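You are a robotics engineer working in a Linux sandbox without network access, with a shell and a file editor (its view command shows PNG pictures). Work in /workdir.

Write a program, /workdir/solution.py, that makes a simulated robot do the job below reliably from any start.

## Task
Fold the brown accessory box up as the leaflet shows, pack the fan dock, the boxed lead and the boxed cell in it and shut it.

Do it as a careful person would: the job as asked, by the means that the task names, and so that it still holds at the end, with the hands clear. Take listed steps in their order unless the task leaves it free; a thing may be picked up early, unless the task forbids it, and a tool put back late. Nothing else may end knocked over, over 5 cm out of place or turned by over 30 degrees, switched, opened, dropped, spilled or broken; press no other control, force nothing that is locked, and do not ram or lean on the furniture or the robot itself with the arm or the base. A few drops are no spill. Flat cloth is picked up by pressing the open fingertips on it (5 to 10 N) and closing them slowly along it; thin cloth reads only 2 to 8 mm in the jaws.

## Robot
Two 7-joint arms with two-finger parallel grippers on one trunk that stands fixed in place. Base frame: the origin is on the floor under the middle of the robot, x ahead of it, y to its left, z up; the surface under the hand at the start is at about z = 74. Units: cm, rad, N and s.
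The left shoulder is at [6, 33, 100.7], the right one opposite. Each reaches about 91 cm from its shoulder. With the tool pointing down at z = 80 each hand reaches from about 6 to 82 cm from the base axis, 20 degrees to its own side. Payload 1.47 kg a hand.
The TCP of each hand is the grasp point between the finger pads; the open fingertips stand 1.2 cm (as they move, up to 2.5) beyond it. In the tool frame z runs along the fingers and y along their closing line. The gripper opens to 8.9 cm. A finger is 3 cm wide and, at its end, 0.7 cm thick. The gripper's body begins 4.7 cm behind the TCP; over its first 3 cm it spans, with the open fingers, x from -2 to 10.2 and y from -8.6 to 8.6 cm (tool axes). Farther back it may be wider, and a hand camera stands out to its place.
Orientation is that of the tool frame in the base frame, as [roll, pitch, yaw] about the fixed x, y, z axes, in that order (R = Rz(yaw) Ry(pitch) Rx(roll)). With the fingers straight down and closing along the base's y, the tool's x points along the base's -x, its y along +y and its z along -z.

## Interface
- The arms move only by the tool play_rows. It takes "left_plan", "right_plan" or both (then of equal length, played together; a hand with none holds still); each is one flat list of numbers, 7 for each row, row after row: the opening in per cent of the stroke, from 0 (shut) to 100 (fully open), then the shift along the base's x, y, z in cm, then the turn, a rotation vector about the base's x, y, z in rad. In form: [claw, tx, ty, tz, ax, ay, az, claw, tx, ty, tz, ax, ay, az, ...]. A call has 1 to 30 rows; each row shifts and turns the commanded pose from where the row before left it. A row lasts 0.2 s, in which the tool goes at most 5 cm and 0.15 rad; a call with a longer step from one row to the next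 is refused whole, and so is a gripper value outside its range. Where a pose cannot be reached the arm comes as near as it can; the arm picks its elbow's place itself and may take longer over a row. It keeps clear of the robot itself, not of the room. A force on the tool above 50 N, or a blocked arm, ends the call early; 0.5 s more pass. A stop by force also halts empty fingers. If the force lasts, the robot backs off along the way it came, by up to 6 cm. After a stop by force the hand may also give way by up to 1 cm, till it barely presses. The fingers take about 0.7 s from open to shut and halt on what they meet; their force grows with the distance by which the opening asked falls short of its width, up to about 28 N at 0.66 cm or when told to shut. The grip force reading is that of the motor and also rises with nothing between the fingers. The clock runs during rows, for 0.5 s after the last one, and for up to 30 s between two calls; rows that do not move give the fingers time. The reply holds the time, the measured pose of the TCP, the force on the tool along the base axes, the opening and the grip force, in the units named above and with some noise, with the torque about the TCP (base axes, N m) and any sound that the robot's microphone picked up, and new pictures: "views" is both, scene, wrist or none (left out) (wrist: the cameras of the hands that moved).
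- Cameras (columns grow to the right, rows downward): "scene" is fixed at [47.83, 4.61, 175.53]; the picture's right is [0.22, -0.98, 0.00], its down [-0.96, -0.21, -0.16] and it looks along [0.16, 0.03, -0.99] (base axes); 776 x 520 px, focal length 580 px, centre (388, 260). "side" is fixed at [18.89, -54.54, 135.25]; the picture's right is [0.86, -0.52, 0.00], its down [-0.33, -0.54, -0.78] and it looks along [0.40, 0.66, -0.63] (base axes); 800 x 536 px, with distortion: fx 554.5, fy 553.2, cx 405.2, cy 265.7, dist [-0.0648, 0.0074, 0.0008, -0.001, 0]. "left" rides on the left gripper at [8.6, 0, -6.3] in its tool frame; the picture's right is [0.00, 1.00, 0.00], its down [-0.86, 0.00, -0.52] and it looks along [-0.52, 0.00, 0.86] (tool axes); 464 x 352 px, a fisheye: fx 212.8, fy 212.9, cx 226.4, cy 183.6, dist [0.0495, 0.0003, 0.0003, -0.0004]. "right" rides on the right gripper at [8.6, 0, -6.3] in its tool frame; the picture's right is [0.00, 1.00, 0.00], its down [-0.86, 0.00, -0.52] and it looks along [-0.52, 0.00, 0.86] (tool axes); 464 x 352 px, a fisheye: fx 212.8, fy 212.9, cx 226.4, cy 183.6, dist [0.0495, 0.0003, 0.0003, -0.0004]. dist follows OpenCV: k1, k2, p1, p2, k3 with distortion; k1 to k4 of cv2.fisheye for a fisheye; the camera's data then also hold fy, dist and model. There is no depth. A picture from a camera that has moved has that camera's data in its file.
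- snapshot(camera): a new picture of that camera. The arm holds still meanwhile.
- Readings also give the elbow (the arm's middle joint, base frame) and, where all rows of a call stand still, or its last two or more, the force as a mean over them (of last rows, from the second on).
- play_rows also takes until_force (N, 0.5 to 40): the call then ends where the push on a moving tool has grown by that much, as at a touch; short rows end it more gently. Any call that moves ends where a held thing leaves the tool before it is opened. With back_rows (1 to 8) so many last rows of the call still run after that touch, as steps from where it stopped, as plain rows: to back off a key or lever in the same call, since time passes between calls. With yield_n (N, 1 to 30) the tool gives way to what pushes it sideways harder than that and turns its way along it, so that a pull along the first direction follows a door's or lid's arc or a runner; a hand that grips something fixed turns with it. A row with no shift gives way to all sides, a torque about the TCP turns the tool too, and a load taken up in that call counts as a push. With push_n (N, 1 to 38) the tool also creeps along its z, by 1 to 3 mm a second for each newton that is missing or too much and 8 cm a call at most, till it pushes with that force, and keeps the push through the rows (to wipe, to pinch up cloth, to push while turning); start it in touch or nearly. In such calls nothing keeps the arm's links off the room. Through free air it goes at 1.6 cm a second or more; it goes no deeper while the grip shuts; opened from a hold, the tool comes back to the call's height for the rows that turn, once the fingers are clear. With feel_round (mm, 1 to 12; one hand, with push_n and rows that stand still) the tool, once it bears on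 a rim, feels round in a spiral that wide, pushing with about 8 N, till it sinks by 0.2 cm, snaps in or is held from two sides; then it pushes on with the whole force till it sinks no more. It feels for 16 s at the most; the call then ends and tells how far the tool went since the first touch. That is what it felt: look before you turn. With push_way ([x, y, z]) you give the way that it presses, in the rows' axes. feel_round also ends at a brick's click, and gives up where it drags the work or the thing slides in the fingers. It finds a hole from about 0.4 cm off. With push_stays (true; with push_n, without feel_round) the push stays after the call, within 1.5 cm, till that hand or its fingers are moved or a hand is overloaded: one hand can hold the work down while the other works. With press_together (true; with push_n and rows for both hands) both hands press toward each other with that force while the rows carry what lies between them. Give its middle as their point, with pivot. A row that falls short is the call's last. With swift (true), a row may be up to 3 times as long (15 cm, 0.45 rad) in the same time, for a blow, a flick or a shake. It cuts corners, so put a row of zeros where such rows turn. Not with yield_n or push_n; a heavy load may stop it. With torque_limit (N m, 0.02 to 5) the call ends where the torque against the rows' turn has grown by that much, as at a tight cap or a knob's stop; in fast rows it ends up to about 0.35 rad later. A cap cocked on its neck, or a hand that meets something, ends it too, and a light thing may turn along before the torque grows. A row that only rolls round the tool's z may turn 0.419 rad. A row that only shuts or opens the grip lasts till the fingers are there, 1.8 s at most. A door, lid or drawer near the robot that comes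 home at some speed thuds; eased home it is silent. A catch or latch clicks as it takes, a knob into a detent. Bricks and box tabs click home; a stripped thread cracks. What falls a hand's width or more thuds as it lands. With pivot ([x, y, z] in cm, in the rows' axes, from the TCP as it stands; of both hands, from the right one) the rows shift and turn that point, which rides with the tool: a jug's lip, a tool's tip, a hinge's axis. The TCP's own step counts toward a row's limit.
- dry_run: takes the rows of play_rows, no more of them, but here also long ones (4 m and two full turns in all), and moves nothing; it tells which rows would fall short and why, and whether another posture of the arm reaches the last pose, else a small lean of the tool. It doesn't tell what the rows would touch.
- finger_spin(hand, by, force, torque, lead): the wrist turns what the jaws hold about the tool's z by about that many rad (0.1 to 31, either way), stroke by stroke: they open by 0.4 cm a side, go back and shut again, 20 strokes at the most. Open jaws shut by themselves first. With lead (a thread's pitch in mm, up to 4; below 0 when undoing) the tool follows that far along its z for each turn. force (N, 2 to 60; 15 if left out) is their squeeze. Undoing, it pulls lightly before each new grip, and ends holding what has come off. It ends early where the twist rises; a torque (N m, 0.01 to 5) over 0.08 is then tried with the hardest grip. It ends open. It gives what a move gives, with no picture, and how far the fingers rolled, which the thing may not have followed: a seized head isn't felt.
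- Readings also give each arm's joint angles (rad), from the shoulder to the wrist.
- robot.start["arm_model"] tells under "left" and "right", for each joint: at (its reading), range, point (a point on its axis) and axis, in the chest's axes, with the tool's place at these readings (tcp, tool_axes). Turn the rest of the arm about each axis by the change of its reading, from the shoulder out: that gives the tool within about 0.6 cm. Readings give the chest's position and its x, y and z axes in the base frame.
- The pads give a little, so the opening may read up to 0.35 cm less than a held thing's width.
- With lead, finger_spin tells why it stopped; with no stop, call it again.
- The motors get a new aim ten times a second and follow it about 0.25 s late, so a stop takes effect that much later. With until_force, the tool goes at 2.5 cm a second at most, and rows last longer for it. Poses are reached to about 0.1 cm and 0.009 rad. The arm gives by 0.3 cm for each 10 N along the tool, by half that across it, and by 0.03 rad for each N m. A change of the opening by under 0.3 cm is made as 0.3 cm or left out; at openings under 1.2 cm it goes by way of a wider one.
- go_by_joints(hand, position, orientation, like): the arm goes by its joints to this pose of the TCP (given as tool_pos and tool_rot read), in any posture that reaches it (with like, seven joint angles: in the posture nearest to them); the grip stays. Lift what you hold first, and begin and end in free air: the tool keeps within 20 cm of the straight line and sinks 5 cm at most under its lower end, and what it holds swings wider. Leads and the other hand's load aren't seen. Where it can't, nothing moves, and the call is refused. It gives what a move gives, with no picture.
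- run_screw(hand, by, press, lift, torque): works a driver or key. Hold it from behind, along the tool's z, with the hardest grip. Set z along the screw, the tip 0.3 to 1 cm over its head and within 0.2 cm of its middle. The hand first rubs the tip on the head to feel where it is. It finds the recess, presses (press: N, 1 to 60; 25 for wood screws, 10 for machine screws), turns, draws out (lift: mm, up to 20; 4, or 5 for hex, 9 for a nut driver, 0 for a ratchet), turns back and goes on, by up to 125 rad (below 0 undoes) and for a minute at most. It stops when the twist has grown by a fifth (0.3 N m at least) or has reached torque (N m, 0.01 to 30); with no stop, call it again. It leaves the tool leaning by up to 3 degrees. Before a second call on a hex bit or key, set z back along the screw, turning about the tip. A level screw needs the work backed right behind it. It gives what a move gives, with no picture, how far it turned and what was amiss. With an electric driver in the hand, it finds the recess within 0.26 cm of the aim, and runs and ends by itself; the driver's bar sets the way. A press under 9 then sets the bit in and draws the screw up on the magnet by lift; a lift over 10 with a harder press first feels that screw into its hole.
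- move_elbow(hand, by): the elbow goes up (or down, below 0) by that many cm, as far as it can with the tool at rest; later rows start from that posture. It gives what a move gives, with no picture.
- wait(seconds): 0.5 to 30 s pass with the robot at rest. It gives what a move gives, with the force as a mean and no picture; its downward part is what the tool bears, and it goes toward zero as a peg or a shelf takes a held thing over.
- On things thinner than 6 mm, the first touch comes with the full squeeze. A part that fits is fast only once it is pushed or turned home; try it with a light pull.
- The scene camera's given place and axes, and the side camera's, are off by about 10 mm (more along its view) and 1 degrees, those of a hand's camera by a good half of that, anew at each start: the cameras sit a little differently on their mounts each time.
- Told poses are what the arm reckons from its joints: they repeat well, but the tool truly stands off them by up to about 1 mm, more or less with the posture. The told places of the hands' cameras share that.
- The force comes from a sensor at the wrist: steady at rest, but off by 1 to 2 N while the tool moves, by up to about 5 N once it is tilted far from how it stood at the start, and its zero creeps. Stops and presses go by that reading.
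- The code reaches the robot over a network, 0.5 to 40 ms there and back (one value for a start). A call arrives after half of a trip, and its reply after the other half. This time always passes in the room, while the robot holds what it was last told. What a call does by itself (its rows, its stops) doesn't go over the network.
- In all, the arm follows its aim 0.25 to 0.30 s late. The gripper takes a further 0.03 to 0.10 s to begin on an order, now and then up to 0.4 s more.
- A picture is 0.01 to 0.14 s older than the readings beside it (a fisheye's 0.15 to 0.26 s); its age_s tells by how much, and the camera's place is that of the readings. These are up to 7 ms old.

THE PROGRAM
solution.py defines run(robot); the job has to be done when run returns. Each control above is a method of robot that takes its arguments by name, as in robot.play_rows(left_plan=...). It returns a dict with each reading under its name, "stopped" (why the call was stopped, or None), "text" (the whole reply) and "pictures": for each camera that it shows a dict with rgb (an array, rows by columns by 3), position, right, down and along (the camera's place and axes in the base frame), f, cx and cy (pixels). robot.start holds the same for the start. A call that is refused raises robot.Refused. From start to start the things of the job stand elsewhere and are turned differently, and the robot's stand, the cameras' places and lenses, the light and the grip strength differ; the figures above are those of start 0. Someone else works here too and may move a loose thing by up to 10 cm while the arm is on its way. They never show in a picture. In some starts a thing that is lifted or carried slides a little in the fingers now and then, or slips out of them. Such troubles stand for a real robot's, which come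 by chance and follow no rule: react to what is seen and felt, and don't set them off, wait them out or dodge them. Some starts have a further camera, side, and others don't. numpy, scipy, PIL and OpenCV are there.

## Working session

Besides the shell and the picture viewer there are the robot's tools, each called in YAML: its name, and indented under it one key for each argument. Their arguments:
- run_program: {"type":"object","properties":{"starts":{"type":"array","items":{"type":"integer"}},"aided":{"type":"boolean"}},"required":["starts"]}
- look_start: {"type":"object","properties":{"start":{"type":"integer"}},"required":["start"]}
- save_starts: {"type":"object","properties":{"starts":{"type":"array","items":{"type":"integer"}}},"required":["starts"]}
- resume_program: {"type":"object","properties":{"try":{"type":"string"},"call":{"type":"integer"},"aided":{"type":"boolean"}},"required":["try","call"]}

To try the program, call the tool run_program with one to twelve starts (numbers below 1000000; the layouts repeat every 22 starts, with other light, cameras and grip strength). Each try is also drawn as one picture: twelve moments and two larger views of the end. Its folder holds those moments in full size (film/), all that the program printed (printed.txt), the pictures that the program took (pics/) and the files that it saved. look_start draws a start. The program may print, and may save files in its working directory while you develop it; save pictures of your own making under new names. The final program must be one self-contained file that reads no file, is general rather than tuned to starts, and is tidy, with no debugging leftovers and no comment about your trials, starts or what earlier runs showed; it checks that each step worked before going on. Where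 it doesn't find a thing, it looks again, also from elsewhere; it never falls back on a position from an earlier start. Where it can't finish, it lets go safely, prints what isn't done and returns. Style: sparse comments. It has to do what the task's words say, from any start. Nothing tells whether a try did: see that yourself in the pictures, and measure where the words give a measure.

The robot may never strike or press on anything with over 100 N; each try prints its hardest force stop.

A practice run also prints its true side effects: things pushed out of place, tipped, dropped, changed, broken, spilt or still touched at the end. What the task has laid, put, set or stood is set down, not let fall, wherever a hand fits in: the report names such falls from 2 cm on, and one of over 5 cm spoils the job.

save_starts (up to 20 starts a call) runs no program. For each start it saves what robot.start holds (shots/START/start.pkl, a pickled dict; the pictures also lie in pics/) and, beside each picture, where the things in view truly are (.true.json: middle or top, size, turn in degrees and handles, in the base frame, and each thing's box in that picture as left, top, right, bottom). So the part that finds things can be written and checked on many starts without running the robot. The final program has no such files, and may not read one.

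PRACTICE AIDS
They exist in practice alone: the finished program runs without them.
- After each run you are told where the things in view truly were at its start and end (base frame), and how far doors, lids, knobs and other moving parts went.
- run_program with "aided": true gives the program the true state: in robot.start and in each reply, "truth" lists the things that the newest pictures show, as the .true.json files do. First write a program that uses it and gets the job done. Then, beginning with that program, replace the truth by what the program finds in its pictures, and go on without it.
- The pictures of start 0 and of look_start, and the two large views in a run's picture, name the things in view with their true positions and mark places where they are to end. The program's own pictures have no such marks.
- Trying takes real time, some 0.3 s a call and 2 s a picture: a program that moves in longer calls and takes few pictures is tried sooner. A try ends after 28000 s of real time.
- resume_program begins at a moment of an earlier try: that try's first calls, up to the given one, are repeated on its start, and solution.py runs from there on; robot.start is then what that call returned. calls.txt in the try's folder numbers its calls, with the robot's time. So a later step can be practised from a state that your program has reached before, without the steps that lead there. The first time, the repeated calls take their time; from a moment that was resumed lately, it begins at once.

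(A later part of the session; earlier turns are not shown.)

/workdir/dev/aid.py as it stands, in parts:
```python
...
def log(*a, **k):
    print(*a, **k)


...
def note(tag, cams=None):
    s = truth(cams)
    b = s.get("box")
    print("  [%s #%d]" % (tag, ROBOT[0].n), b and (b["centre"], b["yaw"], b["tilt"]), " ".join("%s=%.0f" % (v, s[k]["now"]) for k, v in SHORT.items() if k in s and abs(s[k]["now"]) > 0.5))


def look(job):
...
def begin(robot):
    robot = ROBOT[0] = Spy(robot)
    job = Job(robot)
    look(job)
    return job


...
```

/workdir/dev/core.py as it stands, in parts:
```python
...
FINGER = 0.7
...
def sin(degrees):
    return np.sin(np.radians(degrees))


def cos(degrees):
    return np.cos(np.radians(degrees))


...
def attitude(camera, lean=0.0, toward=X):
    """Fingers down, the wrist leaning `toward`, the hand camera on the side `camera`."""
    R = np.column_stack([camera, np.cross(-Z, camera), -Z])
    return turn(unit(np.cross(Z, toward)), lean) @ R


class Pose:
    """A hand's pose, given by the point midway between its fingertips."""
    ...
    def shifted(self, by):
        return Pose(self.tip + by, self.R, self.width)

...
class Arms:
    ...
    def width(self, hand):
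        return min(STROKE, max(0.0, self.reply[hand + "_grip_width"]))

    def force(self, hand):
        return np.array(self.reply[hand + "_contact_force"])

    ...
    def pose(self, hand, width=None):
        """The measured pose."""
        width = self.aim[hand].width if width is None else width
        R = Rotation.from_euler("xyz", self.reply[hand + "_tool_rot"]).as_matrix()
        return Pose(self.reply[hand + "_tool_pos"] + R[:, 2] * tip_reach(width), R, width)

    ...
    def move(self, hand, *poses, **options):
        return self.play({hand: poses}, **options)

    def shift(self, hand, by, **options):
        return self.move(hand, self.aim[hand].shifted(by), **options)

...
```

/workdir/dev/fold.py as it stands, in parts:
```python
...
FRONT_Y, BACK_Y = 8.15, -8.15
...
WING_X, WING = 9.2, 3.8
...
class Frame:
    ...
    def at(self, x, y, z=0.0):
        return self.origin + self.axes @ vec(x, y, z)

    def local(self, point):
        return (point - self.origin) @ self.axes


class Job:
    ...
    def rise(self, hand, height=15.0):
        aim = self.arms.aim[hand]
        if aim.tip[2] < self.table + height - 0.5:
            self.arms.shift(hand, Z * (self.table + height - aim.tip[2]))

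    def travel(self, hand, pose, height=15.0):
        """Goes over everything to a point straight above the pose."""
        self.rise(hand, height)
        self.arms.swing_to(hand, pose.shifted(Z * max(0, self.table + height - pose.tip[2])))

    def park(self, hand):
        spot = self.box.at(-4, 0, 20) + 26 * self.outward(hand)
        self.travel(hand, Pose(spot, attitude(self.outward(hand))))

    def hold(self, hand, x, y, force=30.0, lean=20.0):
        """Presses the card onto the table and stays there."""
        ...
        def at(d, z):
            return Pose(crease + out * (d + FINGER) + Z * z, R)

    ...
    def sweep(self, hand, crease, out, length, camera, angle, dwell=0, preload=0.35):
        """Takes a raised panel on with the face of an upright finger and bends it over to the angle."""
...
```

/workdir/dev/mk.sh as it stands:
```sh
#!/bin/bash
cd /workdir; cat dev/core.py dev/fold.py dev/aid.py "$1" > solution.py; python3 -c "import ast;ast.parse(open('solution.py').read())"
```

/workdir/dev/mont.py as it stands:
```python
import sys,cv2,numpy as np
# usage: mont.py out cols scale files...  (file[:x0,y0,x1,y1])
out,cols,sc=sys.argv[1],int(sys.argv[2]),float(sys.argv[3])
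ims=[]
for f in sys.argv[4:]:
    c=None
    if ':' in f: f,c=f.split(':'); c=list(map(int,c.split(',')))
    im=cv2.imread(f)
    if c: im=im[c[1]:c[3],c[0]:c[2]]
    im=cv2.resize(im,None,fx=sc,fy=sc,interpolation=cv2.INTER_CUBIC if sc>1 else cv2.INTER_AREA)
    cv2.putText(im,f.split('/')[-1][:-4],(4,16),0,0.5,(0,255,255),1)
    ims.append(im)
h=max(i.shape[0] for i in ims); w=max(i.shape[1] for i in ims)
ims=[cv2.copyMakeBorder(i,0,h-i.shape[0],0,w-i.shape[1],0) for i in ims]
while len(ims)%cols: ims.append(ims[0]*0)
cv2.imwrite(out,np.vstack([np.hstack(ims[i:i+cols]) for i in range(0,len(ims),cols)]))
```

View /workdir/tmp/a.png

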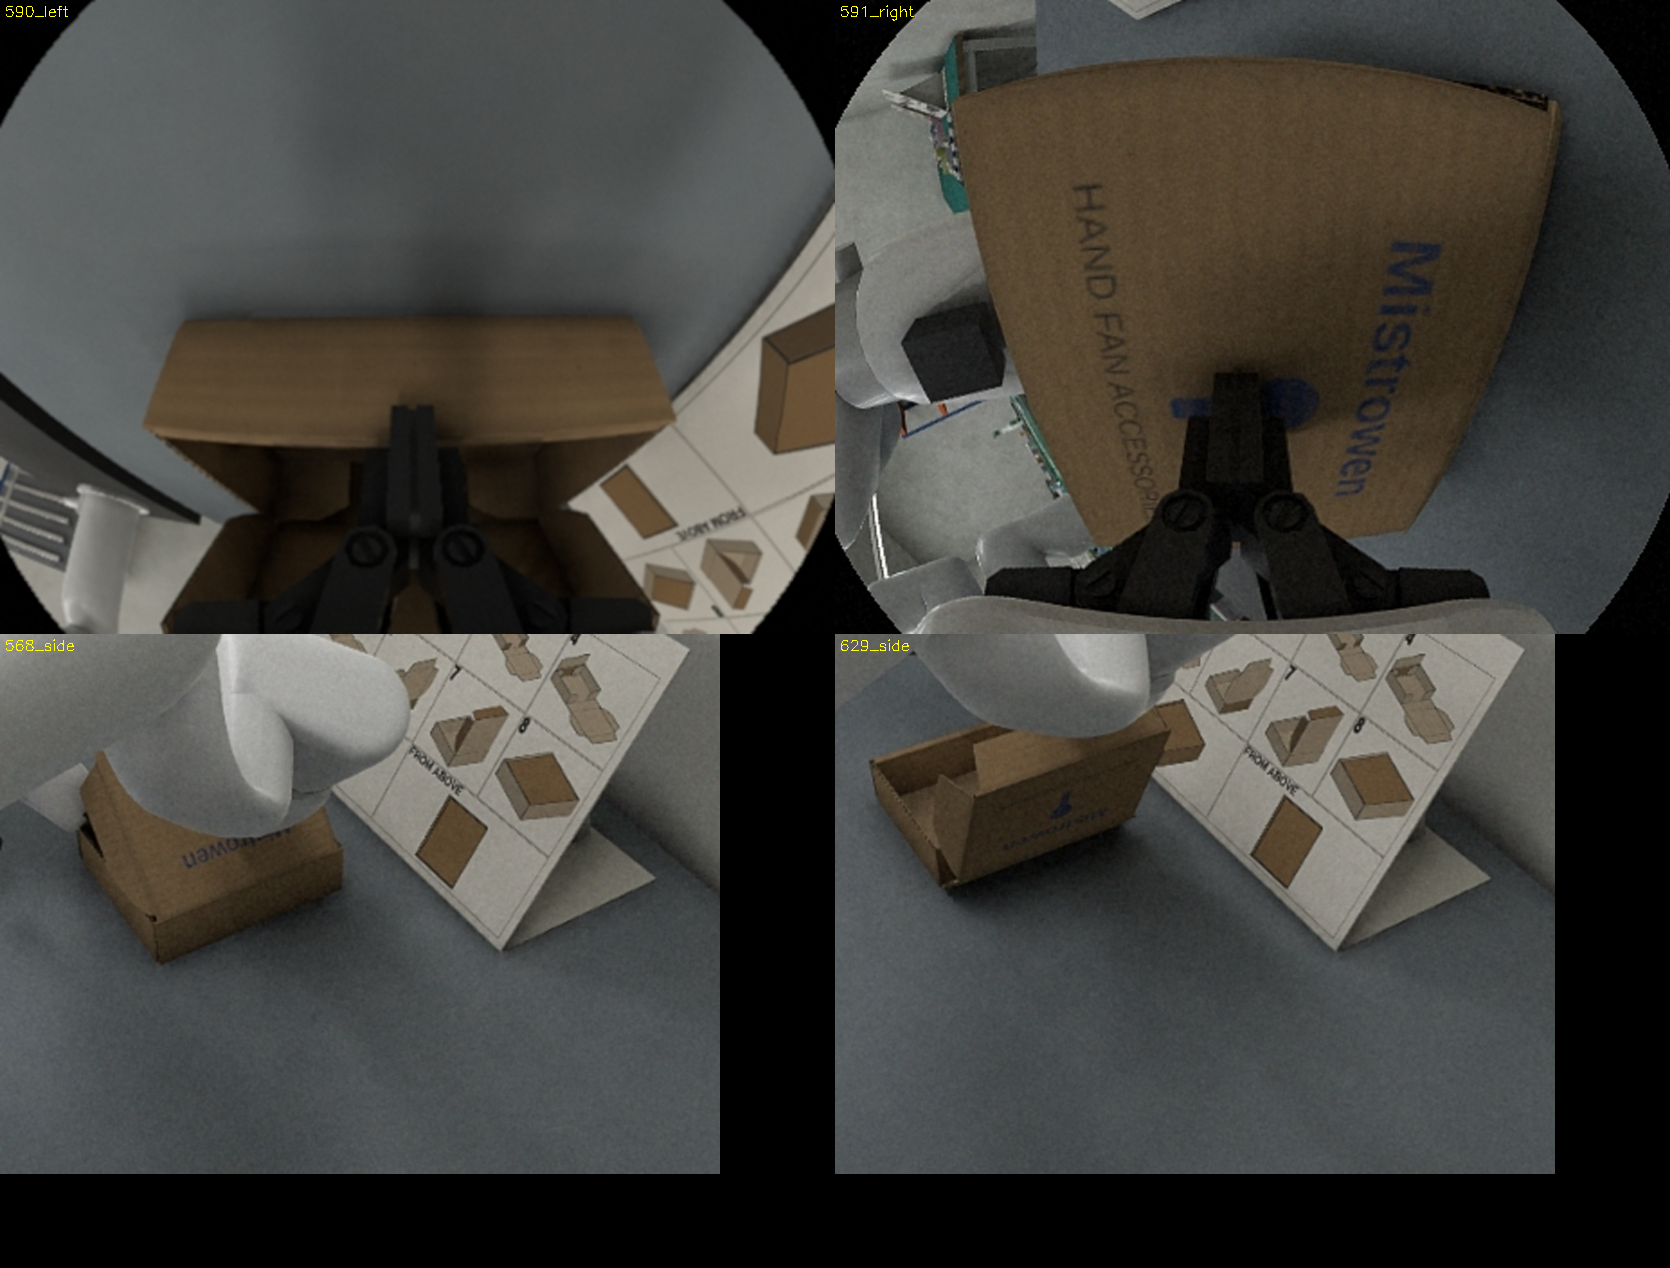

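View /workdir/start0/pics/000_scene.png

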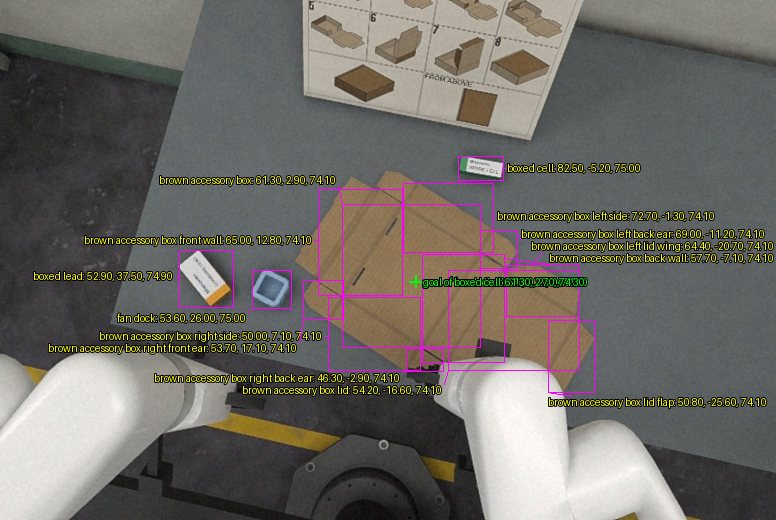

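```bash
cd /workdir && cat > dev/m2.py <<'EOF'
def run(robot):
    j=begin(robot)
    box=j.box; arms=j.arms
    j.rise(j.front); j.park(j.back)
    j.hold(j.front,0,-15.5,25)
    look(j); box=j.box
    note('hold')
    for sign,dw in ((1,3),(-1,12)):
        crease,out=box.at(sign*WING_X,-22.5),sign*box.x
        j.travel(j.back,Pose(crease+out*(WING+2.2),attitude(-box.y)))
        j.sweep(j.back,crease,out,WING,-box.y,172,dw,preload=0.6)
        note('wing')
    robot.wait(seconds=20)
    note('later')
EOF
dev/mk.sh dev/m2.py
```

```text
(no output)
```

resume_program:
  try: "042_start15"
  call: 412
  aided: true

```text
start 15: the program ran to its end; ended at 597 s after 36 calls; force stops 0; side effects: ac box lid is still touched; picture: runs/048_start15/film.png
truly, at the start (base frame, cm): brown accessory box middle [50.4, 3.4, 74.1], turned -179.0 degrees; fan dock middle [59.9, 38.9, 75.0], turned -147.0 degrees; brown accessory box inside top [50.4, 3.2, 74.3], turned -179.0 degrees; boxed lead middle [33.5, 31.4, 74.9], turned 109.0 degrees; boxed cell middle [57.9, -45.1, 75.0], turned -151.0 degrees; brown accessory box inner wall middle [50.2, 19.5, 74.1], turned to -0.0 degrees (shut 90.0, open 0.0); brown accessory box right lid wing middle [39.6, -17.8, 74.1], turned to 0.0 degrees (shut 90.0, open 0.0); brown accessory box wall top middle [50.3, 16.8, 74.1], turned to -0.0 degrees (shut 90.0, open 0.0); brown accessory box lid middle [50.6, -17.4, 74.1], turned to 0.0 degrees (shut 90.0, open 0.0); brown accessory box right back ear middle [38.4, -7.3, 74.1], turned to 0.0 degrees (shut 90.0, open 0.0); brown accessory box back wall middle [50.5, -7.3, 74.1], turned to -0.0 degrees (shut 90.0, open 0.0); brown accessory box front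 wall middle [50.3, 14.0, 74.1], turned to -0.0 degrees (shut 90.0, open 0.0); brown accessory box right front ear middle [38.2, 14.0, 74.1], turned to -0.0 degrees (shut 90.0, open 0.0); brown accessory box lid flap middle [50.7, -27.0, 74.1], turned to 0.0 degrees (shut 90.0, open 0.0); brown accessory box left lid wing middle [61.7, -17.5, 74.1], turned to 0.0 degrees (shut 90.0, open 0.0); brown accessory box right side middle [38.3, 3.2, 74.1], turned to 0.0 degrees (shut 90.0, open 0.0)
truly, at the end (base frame, cm): brown accessory box middle [52.1, 3.7, 74.2], turned -178.0 degrees; fan dock middle [59.9, 38.9, 75.0], turned -147.0 degrees; brown accessory box inside top [52.1, 3.6, 74.3], turned -178.0 degrees; boxed lead middle [33.5, 31.4, 74.9], turned 109.0 degrees; boxed cell middle [57.9, -45.1, 75.0], turned -151.0 degrees; brown accessory box back wall middle [52.4, -6.9, 74.1], turned to -0.1 degrees (shut 90.0, open 0.0); brown accessory box lid middle [52.6, -17.0, 74.1], turned to 0.2 degrees (shut 90.0, open 0.0); brown accessory box right lid wing middle [43.8, -17.5, 76.0], turned to 100.3 degrees (shut 90.0, open 0.0); brown accessory box left back ear middle [59.2, -3.8, 76.6], turned to 92.3 degrees (shut 90.0, open 0.0); brown accessory box right back ear middle [45.3, -3.8, 76.6], turned to 99.2 degrees (shut 90.0, open 0.0); brown accessory box left lid wing middle [61.6, -17.0, 76.0], turned to 95.9 degrees (shut 90.0, open 0.0); brown accessory box lid flap middle [52.9, -24.9, 76.1], turned to 81.6 degrees (shut 90.0, open 0.0); brown accessory box left side middle [61.7, 4.0, 76.6], turned to 89.7 degrees (shut 90.0, open 0.0); brown accessory box right side middle [42.4, 3.5, 76.6], turned to 89.7 degrees (shut 90.0, open 0.0); brown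 accessory box inner wall middle [51.9, 11.2, 76.6], turned to 84.9 degrees (shut 90.0, open 0.0); brown accessory box wall top middle [51.9, 11.6, 79.0], turned to 94.2 degrees (shut 90.0, open 0.0)
truly, parts that move: brown accessory box inner wall turns from 90 (shut) to 0 (open) degrees: -0 at the start, -0 to 85 on the way, 84.9 at the end; brown accessory box right lid wing turns from 90 (shut) to 0 (open) degrees: 0 at the start, 0 to 167.2 on the way, 100.3 at the end; brown accessory box wall top turns from 90 (shut) to 0 (open) degrees: -0 at the start, -0 to 94.2 on the way, 94.2 at the end; brown accessory box lid turns from 90 (shut) to 0 (open) degrees: 0 at the start, 0 to 0.2 on the way, 0.2 at the end; brown accessory box right back ear turns from 90 (shut) to 0 (open) degrees: 0 at the start, 0 to 99.2 on the way, 99.2 at the end; brown accessory box back wall turns from 90 (shut) to 0 (open) degrees: -0 at the start, -0.1 to -0 on the way, -0.1 at the end; brown accessory box front wall turns from 90 (shut) to 0 (open) degrees: -0 at the start, -0 to 90.3 on the way, 89.4 at the end; brown accessory box right front ear turns from 90 (shut) to 0 (open) degrees: -0 at the start, -0 to -0 on the way, -0 at the end
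  [hold #12] ([51.9, 3.9, 74.1], -178.0, 0) nS=90 fS=90 nBE=99 fBE=92 WT=94 IW=85 FL=82 nW=77 fW=80
 swept [ 0.2 -1.2  4.1]  [swept #19] ([51.9, 3.8, 74.2], -178.0, 0) nS=90 fS=90 nBE=99 fBE=92 WT=94 IW=85 FL=82 nW=77 fW=166
  [wing #22] ([51.9, 3.8, 74.2], -178.0, 0) nS=90 fS=90 nBE=99 fBE=92 WT=94 IW=85 FL=82 nW=77 fW=96
 swept [-1.7 -1.5  3.1]  [swept #30] ([52.0, 3.8, 74.2], -178.0, 0) nS=90 fS=90 nBE=99 fBE=92 WT=94 IW=85 FL=82 nW=167 fW=96
  [wing #33] ([52.0, 3.8, 74.2], -178.0, 0) nS=90 fS=90 nBE=99 fBE=92 WT=94 IW=85 FL=82 nW=100 fW=96
  [later #35] ([52.1, 3.7, 74.2], -178.0, 0) nS=90 fS=90 nBE=99 fBE=92 WT=94 IW=85 FL=82 nW=100 fW=96
```

```bash
cd /workdir && cat > dev/m2.py <<'EOF'
def run(robot):
    j=begin(robot)
    box=j.box; arms=j.arms
    j.rise(j.front); j.park(j.back)
    look(j); box=j.box
    RF=attitude(box.y,20,box.y)
    p=Pose(box.at(0,6.8+1.5*cos(20),5.25+0.3),RF)
    j.travel(j.front,p,12); arms.move(j.front,p.shifted(Z),p,until_force=10)
    arms.move(j.front,*[p]*6,push_n=20,push_stays=True,push_way=[0,0,-1])
    log(box.local(arms.pose(j.front).tip)); note('hold')
    hand=j.back
    def carried(a,w,depth=1.2):
        hinge=box.at(0,BACK_Y,0.15)
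        up=-box.y*cos(a)+Z*sin(a); nrm=box.y*sin(a)+Z*cos(a)
        return Pose(hinge+up*(20.25+depth*sin(5))+nrm*depth, attitude(box.x,a-5,box.y),w)
    j.travel(hand,carried(0,3)); arms.move(hand,carried(0,3,5)); arms.move(hand,carried(0,3),until_force=8)
    arms.move(hand,carried(0,0),carried(0,0)); log(arms.width(hand))
    arms.move(hand,*[carried(a,0) for a in range(5,51,5)],step=1.2)
    log(arms.force(hand),end=''); note('lift')
    arms.move(hand,*[carried(a,0) for a in range(45,19,-5)],step=1.2)
    arms.move(hand,carried(20,4),carried(20,4,5))
    note('released')
    R=attitude(box.x,45,-box.y)
    def touching(y,z): return Pose(box.at(0,y,z)-FINGER*(box.y+Z)*sin(45),R)
    def under(a,d):
        if a<45: return touching(BACK_Y-20.3*cos(a)+d*sin(45),20.3*sin(a)-d*sin(45))
        return touching(BACK_Y-(20.3-d)*cos(a)-0.15*sin(a),(20.3-d)*sin(a))
    def over(e,r): return touching(BACK_Y+r*cos(e)-0.15*sin(e),5.1+r*sin(e)+0.15*cos(e))
    j.travel(hand,touching(-32,1.3)); arms.move(hand,touching(-32,1.3)); arms.move(hand,touching(-26.5,1.3),step=1)
    arms.move(hand,*[under(a,d) for a,d in ((15,2.5),(30,2.5),(45,2.5),(60,3),(75,4.5),(90,6))],step=1.2)
    log(arms.force(hand),end=''); note('up')
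    for e in (70,50,40,30,22,18,14,10):
        ok=arms.move(hand,over(e,9.3),step=0.8,until_force=15)
        log(e,arms.force(hand),arms.force(j.front),end=''); note('over',['left','right'])
        if not ok: return
    arms.move(j.front,p.shifted(1.0*Z),p.shifted(1.0*Z+3*box.y),p.shifted(5*Z+8*box.y),step=1)
    note('off')
    for e in (5,0,-3):
        ok=arms.move(hand,over(e,9.3),step=0.5,until_force=15)
        log(e,arms.force(hand),end=''); note('over',['left','right'])
        if not ok: break
    robot.wait(seconds=3)
    arms.shift(hand,3*Z,step=0.5); arms.shift(hand,8*Z)
    note('free',['left','right','side'])
    robot.wait(seconds=10)
    note('free',['left','right','side'])
EOF
dev/mk.sh dev/m2.py
```

```text
(no output)
```

resume_program:
  try: "048_start15"
  call: 448
  aided: true

```text
start 15: the program ran to its end; ended at 649 s after 47 calls; force stops 0; side effects: ac box front is still touched; ac box roll is still touched; ac box lid is still touched; ac box flap is still touched; picture: runs/049_start15/film.png
truly, at the start (base frame, cm): brown accessory box middle [50.4, 3.4, 74.1], turned -179.0 degrees; fan dock middle [59.9, 38.9, 75.0], turned -147.0 degrees; brown accessory box inside top [50.4, 3.2, 74.3], turned -179.0 degrees; boxed lead middle [33.5, 31.4, 74.9], turned 109.0 degrees; boxed cell middle [57.9, -45.1, 75.0], turned -151.0 degrees; brown accessory box inner wall middle [50.2, 19.5, 74.1], turned to -0.0 degrees (shut 90.0, open 0.0); brown accessory box right lid wing middle [39.6, -17.8, 74.1], turned to 0.0 degrees (shut 90.0, open 0.0); brown accessory box wall top middle [50.3, 16.8, 74.1], turned to -0.0 degrees (shut 90.0, open 0.0); brown accessory box lid middle [50.6, -17.4,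 74.1], turned to 0.0 degrees (shut 90.0, open 0.0); brown accessory box right back ear middle [38.4, -7.3, 74.1], turned to 0.0 degrees (shut 90.0, open 0.0); brown accessory box back wall middle [50.5, -7.3, 74.1], turned to -0.0 degrees (shut 90.0, open 0.0); brown accessory box front wall middle [50.3, 14.0, 74.1], turned to -0.0 degrees (shut 90.0, open 0.0); brown accessory box right front ear middle [38.2, 14.0, 74.1], turned to -0.0 degrees (shut 90.0, open 0.0); brown accessory box lid flap middle [50.7, -27.0, 74.1], turned to 0.0 degrees (shut 90.0, open 0.0); brown accessory box left lid wing middle [61.7, -17.5, 74.1], turned to 0.0 degrees (shut 90.0, open 0.0); brown accessory box right side middle [38.3, 3.2, 74.1], turned to 0.0 degrees (shut 90.0, open 0.0)
truly, at the end (base frame, cm): brown accessory box middle [52.3, 3.7, 74.1], turned -179.0 degrees; fan dock middle [59.9, 38.9, 75.0], turned -147.0 degrees; boxed lead middle [33.5, 31.4, 74.9], turned 109.0 degrees; boxed cell middle [57.9, -45.1, 75.0], turned -151.0 degrees; brown accessory box lid middle [52.3, 2.4, 82.6], turned to 62.2 degrees (shut 90.0, open 0.0); brown accessory box wall top middle [52.1, 11.5, 79.0], turned to 94.3 degrees (shut 90.0, open 0.0); brown accessory box lid flap middle [52.1, 10.3, 84.3], turned to 84.7 degrees (shut 90.0, open 0.0); brown accessory box front wall middle [52.1, 11.8, 76.6], turned to 90.1 degrees (shut 90.0, open 0.0); brown accessory box inner wall middle [52.1, 11.1, 76.6], turned to 84.9 degrees (shut 90.0, open 0.0); brown accessory box right lid wing middle [43.4, 3.3, 81.0], turned to 100.2 degrees (shut 90.0, open 0.0); brown accessory box back wall middle [52.5, -4.5, 76.6], turned to 90.6 degrees (shut 90.0, open 0.0); brown accessory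 box left lid wing middle [61.3, 3.7, 81.0], turned to 95.9 degrees (shut 90.0, open 0.0); brown accessory box right back ear middle [45.5, -3.9, 76.6], turned to 99.1 degrees (shut 90.0, open 0.0); brown accessory box left back ear middle [59.4, -3.8, 76.6], turned to 94.2 degrees (shut 90.0, open 0.0); brown accessory box right side middle [42.6, 3.4, 76.6], turned to 89.7 degrees (shut 90.0, open 0.0); brown accessory box left side middle [62.0, 3.9, 76.6], turned to 89.7 degrees (shut 90.0, open 0.0)
truly, parts that move: brown accessory box inner wall turns from 90 (shut) to 0 (open) degrees: -0 at the start, -0 to 85 on the way, 84.9 at the end; brown accessory box right lid wing turns from 90 (shut) to 0 (open) degrees: 0 at the start, 0 to 167.2 on the way, 100.2 at the end; brown accessory box wall top turns from 90 (shut) to 0 (open) degrees: -0 at the start, -0 to 94.3 on the way, 94.3 at the end; brown accessory box lid turns from 90 (shut) to 0 (open) degrees: 0 at the start, -0.9 to 62.2 on the way, 62.2 at the end; brown accessory box right back ear turns from 90 (shut) to 0 (open) degrees: 0 at the start, 0 to 99.2 on the way, 99.1 at the end; brown accessory box back wall turns from 90 (shut) to 0 (open) degrees: -0 at the start, -0.1 to 90.7 on the way, 90.6 at the end; brown accessory box front wall turns from 90 (shut) to 0 (open) degrees: -0 at the start, -0 to 90.4 on the way, 90.1 at the end; brown accessory box right front ear turns from 90 (shut) to 0 (open) degrees: -0 at the start, -0 to 89.8 on the way, 89.8 at the end
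[0.01 8.06 5.13]
  [hold #12] ([52.1, 3.7, 74.1], -178.0, 0) nS=90 fS=90 nBE=99 fBE=92 FW=90 WT=94 IW=85 FL=82 nW=100
0.29
[ 1.7 -4.5 -1. ]  [lift #20] ([52.2, 3.7, 74.3], -179.0, 1) nS=90 fS=90 nBE=99 FW=90 WT=94 IW=85 BW=38 LID=14 FL=82 nW=100 fW=96
  [released #24] ([52.2, 3.7, 74.1], -179.0, 0) nS=90 fS=90 nFE=90 nBE=99 fBE=92 FW=90 WT=94 IW=85 LID=-1 FL=82 nW=100 fW=96
[1.9 0.9 2.4]  [up #32] ([52.3, 3.7, 74.1], -179.0, 0) nS=90 fS=90 nFE=90 nBE=99 FW=90 WT=94 IW=85 BW=84 LID=9 FL=82 nW=100 fW=96
70 [2.5 0.5 2.2] [-3.7  3.4 20.4]  [over #35] ([52.3, 3.7, 74.2], -179.0, 1) nS=90 fS=90 nBE=99 FW=90 WT=94 IW=85 BW=91 LID=18 FL=82 nW=100 fW=96
50 [ 2.6 -0.1  2.1] [-3.7  3.5 20.5]  [over #38] ([52.3, 3.7, 74.2], -179.0, 1) fS=90 nBE=99 fBE=93 FW=90 WT=94 IW=85 BW=91 LID=39 FL=82 nW=100 fW=96
40 [2.8 0.1 2.3] [-3.3  2.5 20.1]  [over #41] ([52.3, 3.7, 74.2], -179.0, 0) fS=90 nBE=99 fBE=93 FW=90 WT=94 IW=85 BW=91 LID=50 FL=82 nW=100 fW=96
30 [3.2 0.6 2.6] [-3.   2.4 20.1]  [over #44] ([52.3, 3.7, 74.1], -179.0, 0) nS=90 nBE=99 fBE=93 FW=90 WT=94 IW=85 BW=91 LID=61 FL=82 nW=100 fW=96
22 [0.8 1.3 3.5] [-3.2  2.6 20.1]  [over #47] ([52.3, 3.7, 74.1], -179.0, 0) nS=90 nBE=99 fBE=94 FW=90 WT=94 IW=85 BW=91 LID=62 FL=85 nW=100 fW=96
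```

```bash
cd /workdir && ls runs/049_start15/pics | tail -12; tail -5 runs/049_start15/printed.txt; tail -8 runs/049_start15/calls.txt | cut -c1-200; python3 dev/mont.py tmp/a.png 2 1.6 runs/049_start15/pics/*49[12]_*.png runs/049_start15/pics/*49[45]_*.png; ls runs/049_start15/film
```

```text
549_left.json
549_left.png
550_right.json
550_right.png
552_left.json
552_left.png
553_right.json
553_right.png
555_left.json
555_left.png
556_right.json
556_right.png
70 [2.5 0.5 2.2] [-3.7  3.4 20.4]  [over #35] ([52.3, 3.7, 74.2], -179.0, 1) nS=90 fS=90 nBE=99 FW=90 WT=94 IW=85 BW=91 LID=18 FL=82 nW=100 fW=96
50 [ 2.6 -0.1  2.1] [-3.7  3.5 20.5]  [over #38] ([52.3, 3.7, 74.2], -179.0, 1) fS=90 nBE=99 fBE=93 FW=90 WT=94 IW=85 BW=91 LID=39 FL=82 nW=100 fW=96
40 [2.8 0.1 2.3] [-3.3  2.5 20.1]  [over #41] ([52.3, 3.7, 74.2], -179.0, 0) fS=90 nBE=99 fBE=93 FW=90 WT=94 IW=85 BW=91 LID=50 FL=82 nW=100 fW=96
30 [3.2 0.6 2.6] [-3.   2.4 20.1]  [over #44] ([52.3, 3.7, 74.1], -179.0, 0) nS=90 nBE=99 fBE=93 FW=90 WT=94 IW=85 BW=91 LID=61 FL=82 nW=100 fW=96
22 [0.8 1.3 3.5] [-3.2  2.6 20.1]  [over #47] ([52.3, 3.7, 74.1], -179.0, 0) nS=90 nBE=99 fBE=94 FW=90 WT=94 IW=85 BW=91 LID=62 FL=85 nW=100 fW=96
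488 646.5 s snapshot
489 646.5 s snapshot
490 647.8 s play_rows
491 647.9 s snapshot
492 647.9 s snapshot
493 649.2 s play_rows
494 649.2 s snapshot
495 649.2 s snapshot
00_516s.png
01_516s.png
02_545s.png
03_545s.png
04_576s.png
05_576s.png
06_607s.png
07_607s.png
08_641s.png
09_641s.png
10_649s.png
11_649s.png[ WARN:0@0.008] global loadsave.cpp:275 findDecoder imread_('runs/049_start15/pics/*49[12]_*.png'): can't open/read file: check file path/integrity
Traceback (most recent call last):
  File "/workdir/dev/mont.py", line 10, in <module>
    im=cv2.resize(im,None,fx=sc,fy=sc,interpolation=cv2.INTER_CUBIC if sc>1 else cv2.INTER_AREA)
cv2.error: OpenCV(4.12.0) /io/opencv/modules/imgproc/src/resize.cpp:4208: error: (-215:Assertion failed) !ssize.empty() in function 'resize'
```

View /workdir/runs/049_start15/film.png

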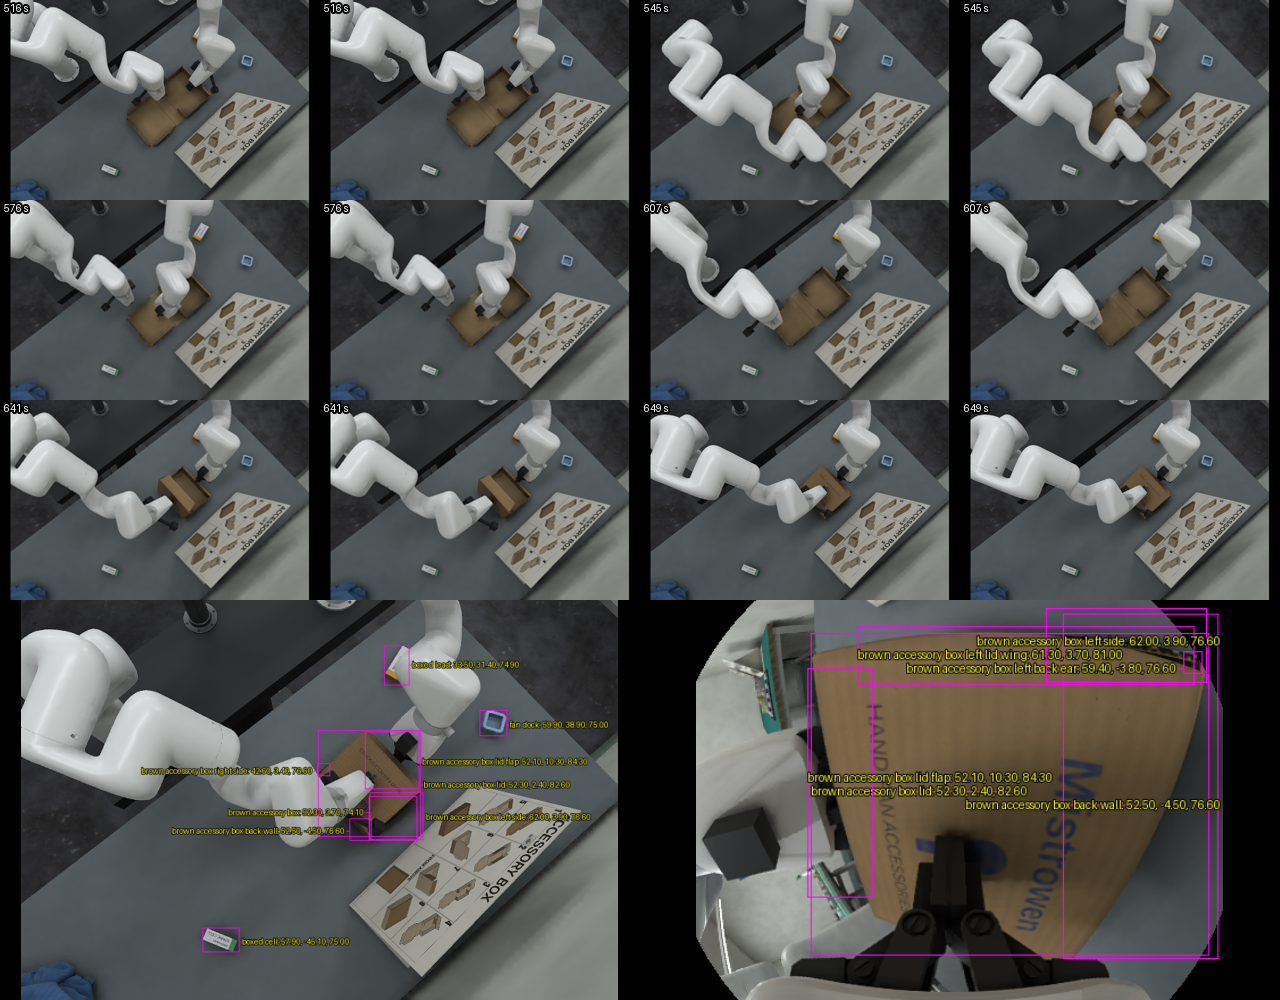

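```bash
cd /workdir && python3 dev/mont.py tmp/a.png 2 1.5 runs/049_start15/pics/55[56]_*.png runs/049_start15/film/11*.png; cat runs/049_start15/printed.txt | grep -i note; python3 -c "
import cv2;print(cv2.imread('runs/049_start15/film/11_649s.png').shape)"
```

```text
(400, 640, 3)
```

View /workdir/tmp/a.png

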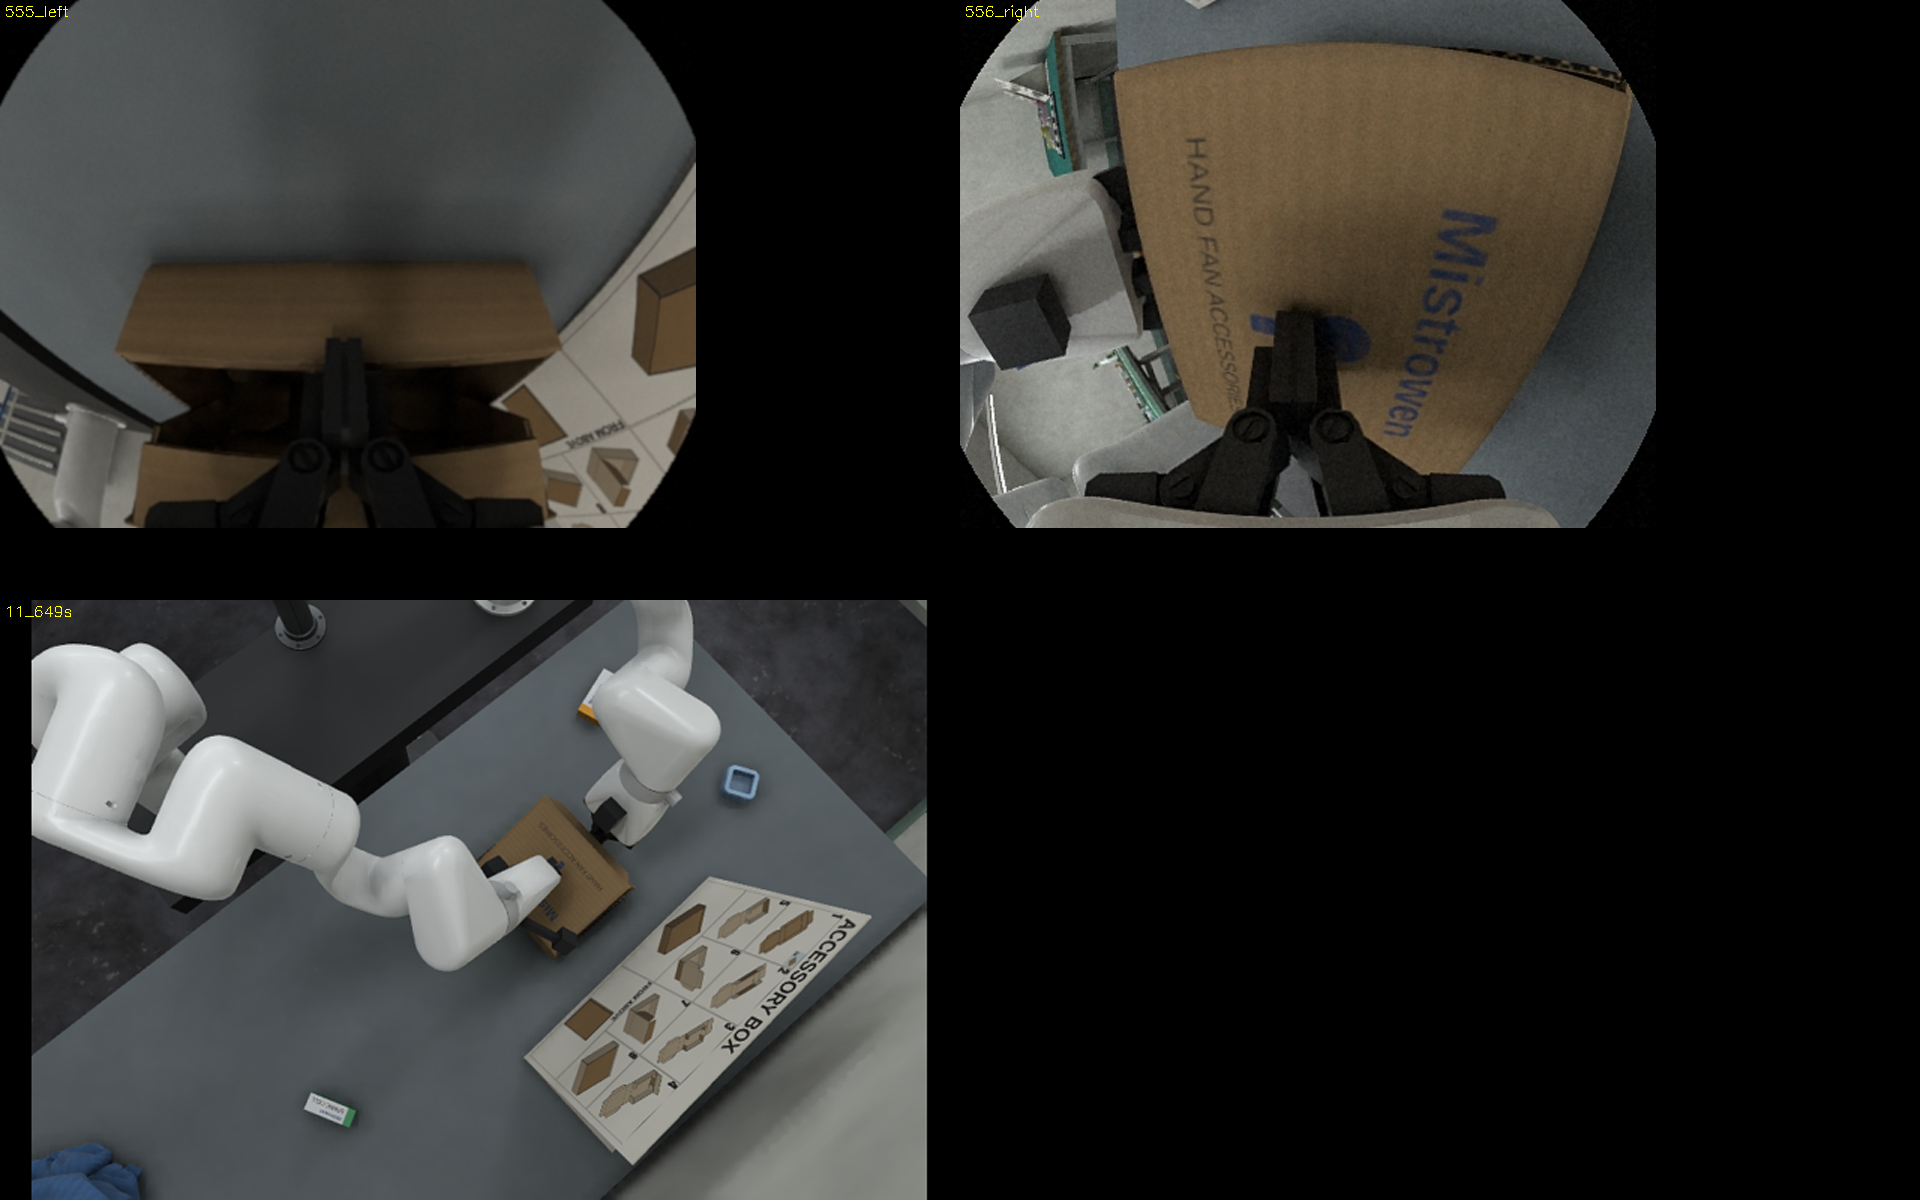

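```bash
cd /workdir && cat > dev/m2.py <<'EOF'
def run(robot):
    j=begin(robot)
    box=j.box; arms=j.arms
    RF=attitude(box.y,20,box.y)
    def guide(y,z): return Pose(box.at(0,y+1.5*cos(20),z-1.5*sin(20)),RF)
    hand=j.back
    R=attitude(box.x,45,-box.y)
    def touching(y,z): return Pose(box.at(0,y,z)-FINGER*(box.y+Z)*sin(45),R)
    def over(e,r): return touching(BACK_Y+r*cos(e)-0.15*sin(e),5.1+r*sin(e)+0.15*cos(e))
    arms.move(hand,over(32,9.3),step=0.8)
    arms.move(j.front,guide(6.8,7.0),guide(9.5,7.2),step=1)
    note('off')
    for e in (24,18):
        ok=arms.move(hand,over(e,9.3),step=0.8,until_force=15)
        log(e,arms.force(hand),arms.force(j.front),end=''); note('over',['left','right'])
    for y in (7.3,6.6):
        arms.move(j.front,guide(y,7.2),step=0.5)
        log(y,arms.force(hand),arms.force(j.front),end=''); note('guide',['left','right'])
    for e in (13,):
        ok=arms.move(hand,over(e,9.3),step=0.8,until_force=15)
        log(e,arms.force(hand),arms.force(j.front),end=''); note('over',['left','right'])
    arms.move(j.front,guide(9,7.2),guide(14,12),step=1)
    note('off')
    for e in (8,3,0,-3):
        ok=arms.move(hand,over(e,9.3),step=0.5,until_force=15)
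        log(e,arms.force(hand),end=''); note('over',['left','right'])
        if not ok: break
    robot.wait(seconds=3)
    arms.shift(hand,3*Z,step=0.5); arms.shift(hand,8*Z)
    note('free',['left','right','side'])
    robot.wait(seconds=10)
    note('free',['left','right','side'])
EOF
dev/mk.sh dev/m2.py
```

```text
(no output)
```

resume_program:
  try: "049_start15"
  call: 495
  aided: true

```text
start 15: the program ran to its end; ended at 680 s after 37 calls; force stops 0; side effects: ac box flap is still touched; picture: runs/050_start15/film.png
truly, at the start (base frame, cm): brown accessory box middle [50.4, 3.4, 74.1], turned -179.0 degrees; fan dock middle [59.9, 38.9, 75.0], turned -147.0 degrees; brown accessory box inside top [50.4, 3.2, 74.3], turned -179.0 degrees; boxed lead middle [33.5, 31.4, 74.9], turned 109.0 degrees; boxed cell middle [57.9, -45.1, 75.0], turned -151.0 degrees; brown accessory box inner wall middle [50.2, 19.5, 74.1], turned to -0.0 degrees (shut 90.0, open 0.0); brown accessory box right lid wing middle [39.6, -17.8, 74.1], turned to 0.0 degrees (shut 90.0, open 0.0); brown accessory box wall top middle [50.3, 16.8, 74.1], turned to -0.0 degrees (shut 90.0, open 0.0); brown accessory box lid middle [50.6, -17.4, 74.1], turned to 0.0 degrees (shut 90.0, open 0.0); brown accessory box right back ear middle [38.4, -7.3, 74.1], turned to 0.0 degrees (shut 90.0, open 0.0); brown accessory box back wall middle [50.5, -7.3, 74.1], turned to -0.0 degrees (shut 90.0, open 0.0); brown accessory box front wall middle [50.3, 14.0, 74.1], turned to -0.0 degrees (shut 90.0, open 0.0); brown accessory box right front ear middle [38.2, 14.0, 74.1], turned to -0.0 degrees (shut 90.0, open 0.0); brown accessory box lid flap middle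 [50.7, -27.0, 74.1], turned to 0.0 degrees (shut 90.0, open 0.0); brown accessory box left lid wing middle [61.7, -17.5, 74.1], turned to 0.0 degrees (shut 90.0, open 0.0); brown accessory box right side middle [38.3, 3.2, 74.1], turned to 0.0 degrees (shut 90.0, open 0.0)
truly, at the end (base frame, cm): brown accessory box middle [52.4, 3.0, 74.1], turned -179.0 degrees; fan dock middle [59.9, 38.9, 75.0], turned -147.0 degrees; brown accessory box inside top [52.4, 2.8, 74.3], turned -179.0 degrees; boxed lead middle [33.5, 31.4, 74.9], turned 109.0 degrees; boxed cell middle [57.9, -45.1, 75.0], turned -151.0 degrees; brown accessory box lid flap middle [52.6, -3.6, 93.2], turned to 79.6 degrees (shut 90.0, open 0.0); brown accessory box lid middle [52.7, -6.9, 85.6], turned to 46.2 degrees (shut 90.0, open 0.0); brown accessory box wall top middle [52.2, 10.8, 79.0], turned to 94.1 degrees (shut 90.0, open 0.0); brown accessory box front wall middle [52.2, 11.1, 76.6], turned to 89.4 degrees (shut 90.0, open 0.0); brown accessory box right lid wing middle [43.8, -5.2, 85.6], turned to 100.1 degrees (shut 90.0, open 0.0); brown accessory box left lid wing middle [61.6, -4.8, 85.6], turned to 95.9 degrees (shut 90.0, open 0.0); brown accessory box inner wall middle [52.3, 10.4, 76.6], turned to 85.1 degrees (shut 90.0, open 0.0); brown accessory box left front ear middle [59.0, 11.0, 76.6], turned to 89.6 degrees (shut 90.0, open 0.0); brown accessory box right back ear middle [45.7, -4.7, 76.6], turned to 97.2 degrees (shut 90.0, open 0.0); brown accessory box right side middle [42.8, 2.7, 76.6], turned to 89.7 degrees (shut 90.0, open 0.0); brown accessory box back wall middle [52.7, -6.7, 76.1], turned to 53.1 degrees (shut 90.0, open 0.0)
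truly, parts that move: brown accessory box inner wall turns from 90 (shut) to 0 (open) degrees: -0 at the start, -0 to 85.2 on the way, 85.1 at the end; brown accessory box right lid wing turns from 90 (shut) to 0 (open) degrees: 0 at the start, 0 to 100.3 on the way, 100.1 at the end; brown accessory box wall top turns from 90 (shut) to 0 (open) degrees: -0 at the start, -0 to 94.3 on the way, 94.1 at the end; brown accessory box lid turns from 90 (shut) to 0 (open) degrees: 0 at the start, -0.9 to 75.8 on the way, 46.2 at the end; brown accessory box right back ear turns from 90 (shut) to 0 (open) degrees: 0 at the start, 0 to 99.2 on the way, 97.2 at the end; brown accessory box back wall turns from 90 (shut) to 0 (open) degrees: -0 at the start, -0.1 to 90.7 on the way, 53.1 at the end; brown accessory box front wall turns from 90 (shut) to 0 (open) degrees: -0 at the start, -0 to 90.5 on the way, 89.4 at the end; brown accessory box right front ear turns from 90 (shut) to 0 (open) degrees: -0 at the start, -0 to -0 on the way, -0 at the end
  [off #6] ([52.3, 3.7, 74.1], -179.0, 0) nS=90 fS=90 nBE=99 fBE=94 FW=89 WT=94 IW=85 BW=91 LID=59 FL=82 nW=100 fW=96
24 [2.7 1.1 2.6] [ 1.3  0.1 -0.6]  [over #9] ([52.3, 3.8, 74.1], -179.0, 0) nS=90 fS=90 nBE=99 fBE=94 FW=89 WT=94 IW=85 BW=91 LID=68 FL=82 nW=100 fW=96
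18 [2.  0.7 2.8] [ 1.4 -0.2 -0.2]  [over #12] ([52.3, 3.8, 74.1], -179.0, 0) nS=90 fS=90 nBE=99 fBE=94 FW=89 WT=94 IW=85 BW=91 LID=75 FL=81 nW=100 fW=96
7.3 [2.3 0.8 4. ] [0.4 5.4 2.3]  [guide #15] ([52.4, 3.5, 74.1], -179.0, 0) nS=90 fS=90 nBE=99 fBE=92 FW=90 WT=94 IW=85 BW=91 LID=75 FL=82 nW=100 fW=96
6.6 [ 1.8 -0.7  5.9] [0.5 8.  3.1]  [guide #18] ([52.4, 3.0, 74.1], -179.0, 0) nS=90 fS=90 nBE=99 fBE=92 FW=90 WT=94 IW=85 BW=90 LID=76 FL=81 nW=100 fW=96
13 [1.9 0.3 4.8] [0.7 2.4 0.6]  [over #21] ([52.4, 3.0, 74.1], -179.0, 0) nS=90 fS=90 nBE=99 fBE=92 FW=89 WT=94 IW=85 BW=90 LID=75 FL=81 nW=100 fW=96
  [off #24] ([52.4, 3.0, 74.1], -179.0, 0) nS=90 fS=90 nBE=99 fBE=92 FW=89 WT=94 IW=85 BW=91 LID=75 FL=80 nW=100 fW=96
8 [1.8 0.7 5. ]  [over #27] ([52.4, 3.0, 74.1], -179.0, 0) nS=90 fS=90 nBE=99 fBE=93 FW=89 WT=94 IW=85 BW=91 LID=75 FL=80 nW=100 fW=96
  [free #32] ([52.4, 3.0, 74.1], -179.0, 0) nS=90 fS=90 fFE=90 nBE=97 fBE=92 FW=89 WT=94 IW=85 BW=53 LID=46 FL=80 nW=100 fW=96
  [free #35] ([52.4, 3.0, 74.1], -179.0, 0) nS=90 fFE=90 nBE=97 FW=89 WT=94 IW=85 BW=53 LID=46 FL=80 nW=100 fW=96
```

```bash
cd /workdir && python3 - <<'EOF'
s=open('dev/m2.py').read()
s=s.replace("def over(e,r): return touching(BACK_Y+r*cos(e)-0.15*sin(e),5.1+r*sin(e)+0.15*cos(e))",
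"def over(e,r):\n        n=0.15+1.4*sin(max(0,45-e))\n        return touching(BACK_Y+r*cos(e)-n*sin(e),5.1+r*sin(e)+n*cos(e))")
s=s.replace("for e in (24,18):","for e in (24,19):").replace("for y in (7.3,6.6):","for y in (7.2,6.5):")
open('dev/m2.py','w').write(s)
EOF
dev/mk.sh dev/m2.py
```

```text
(no output)
```

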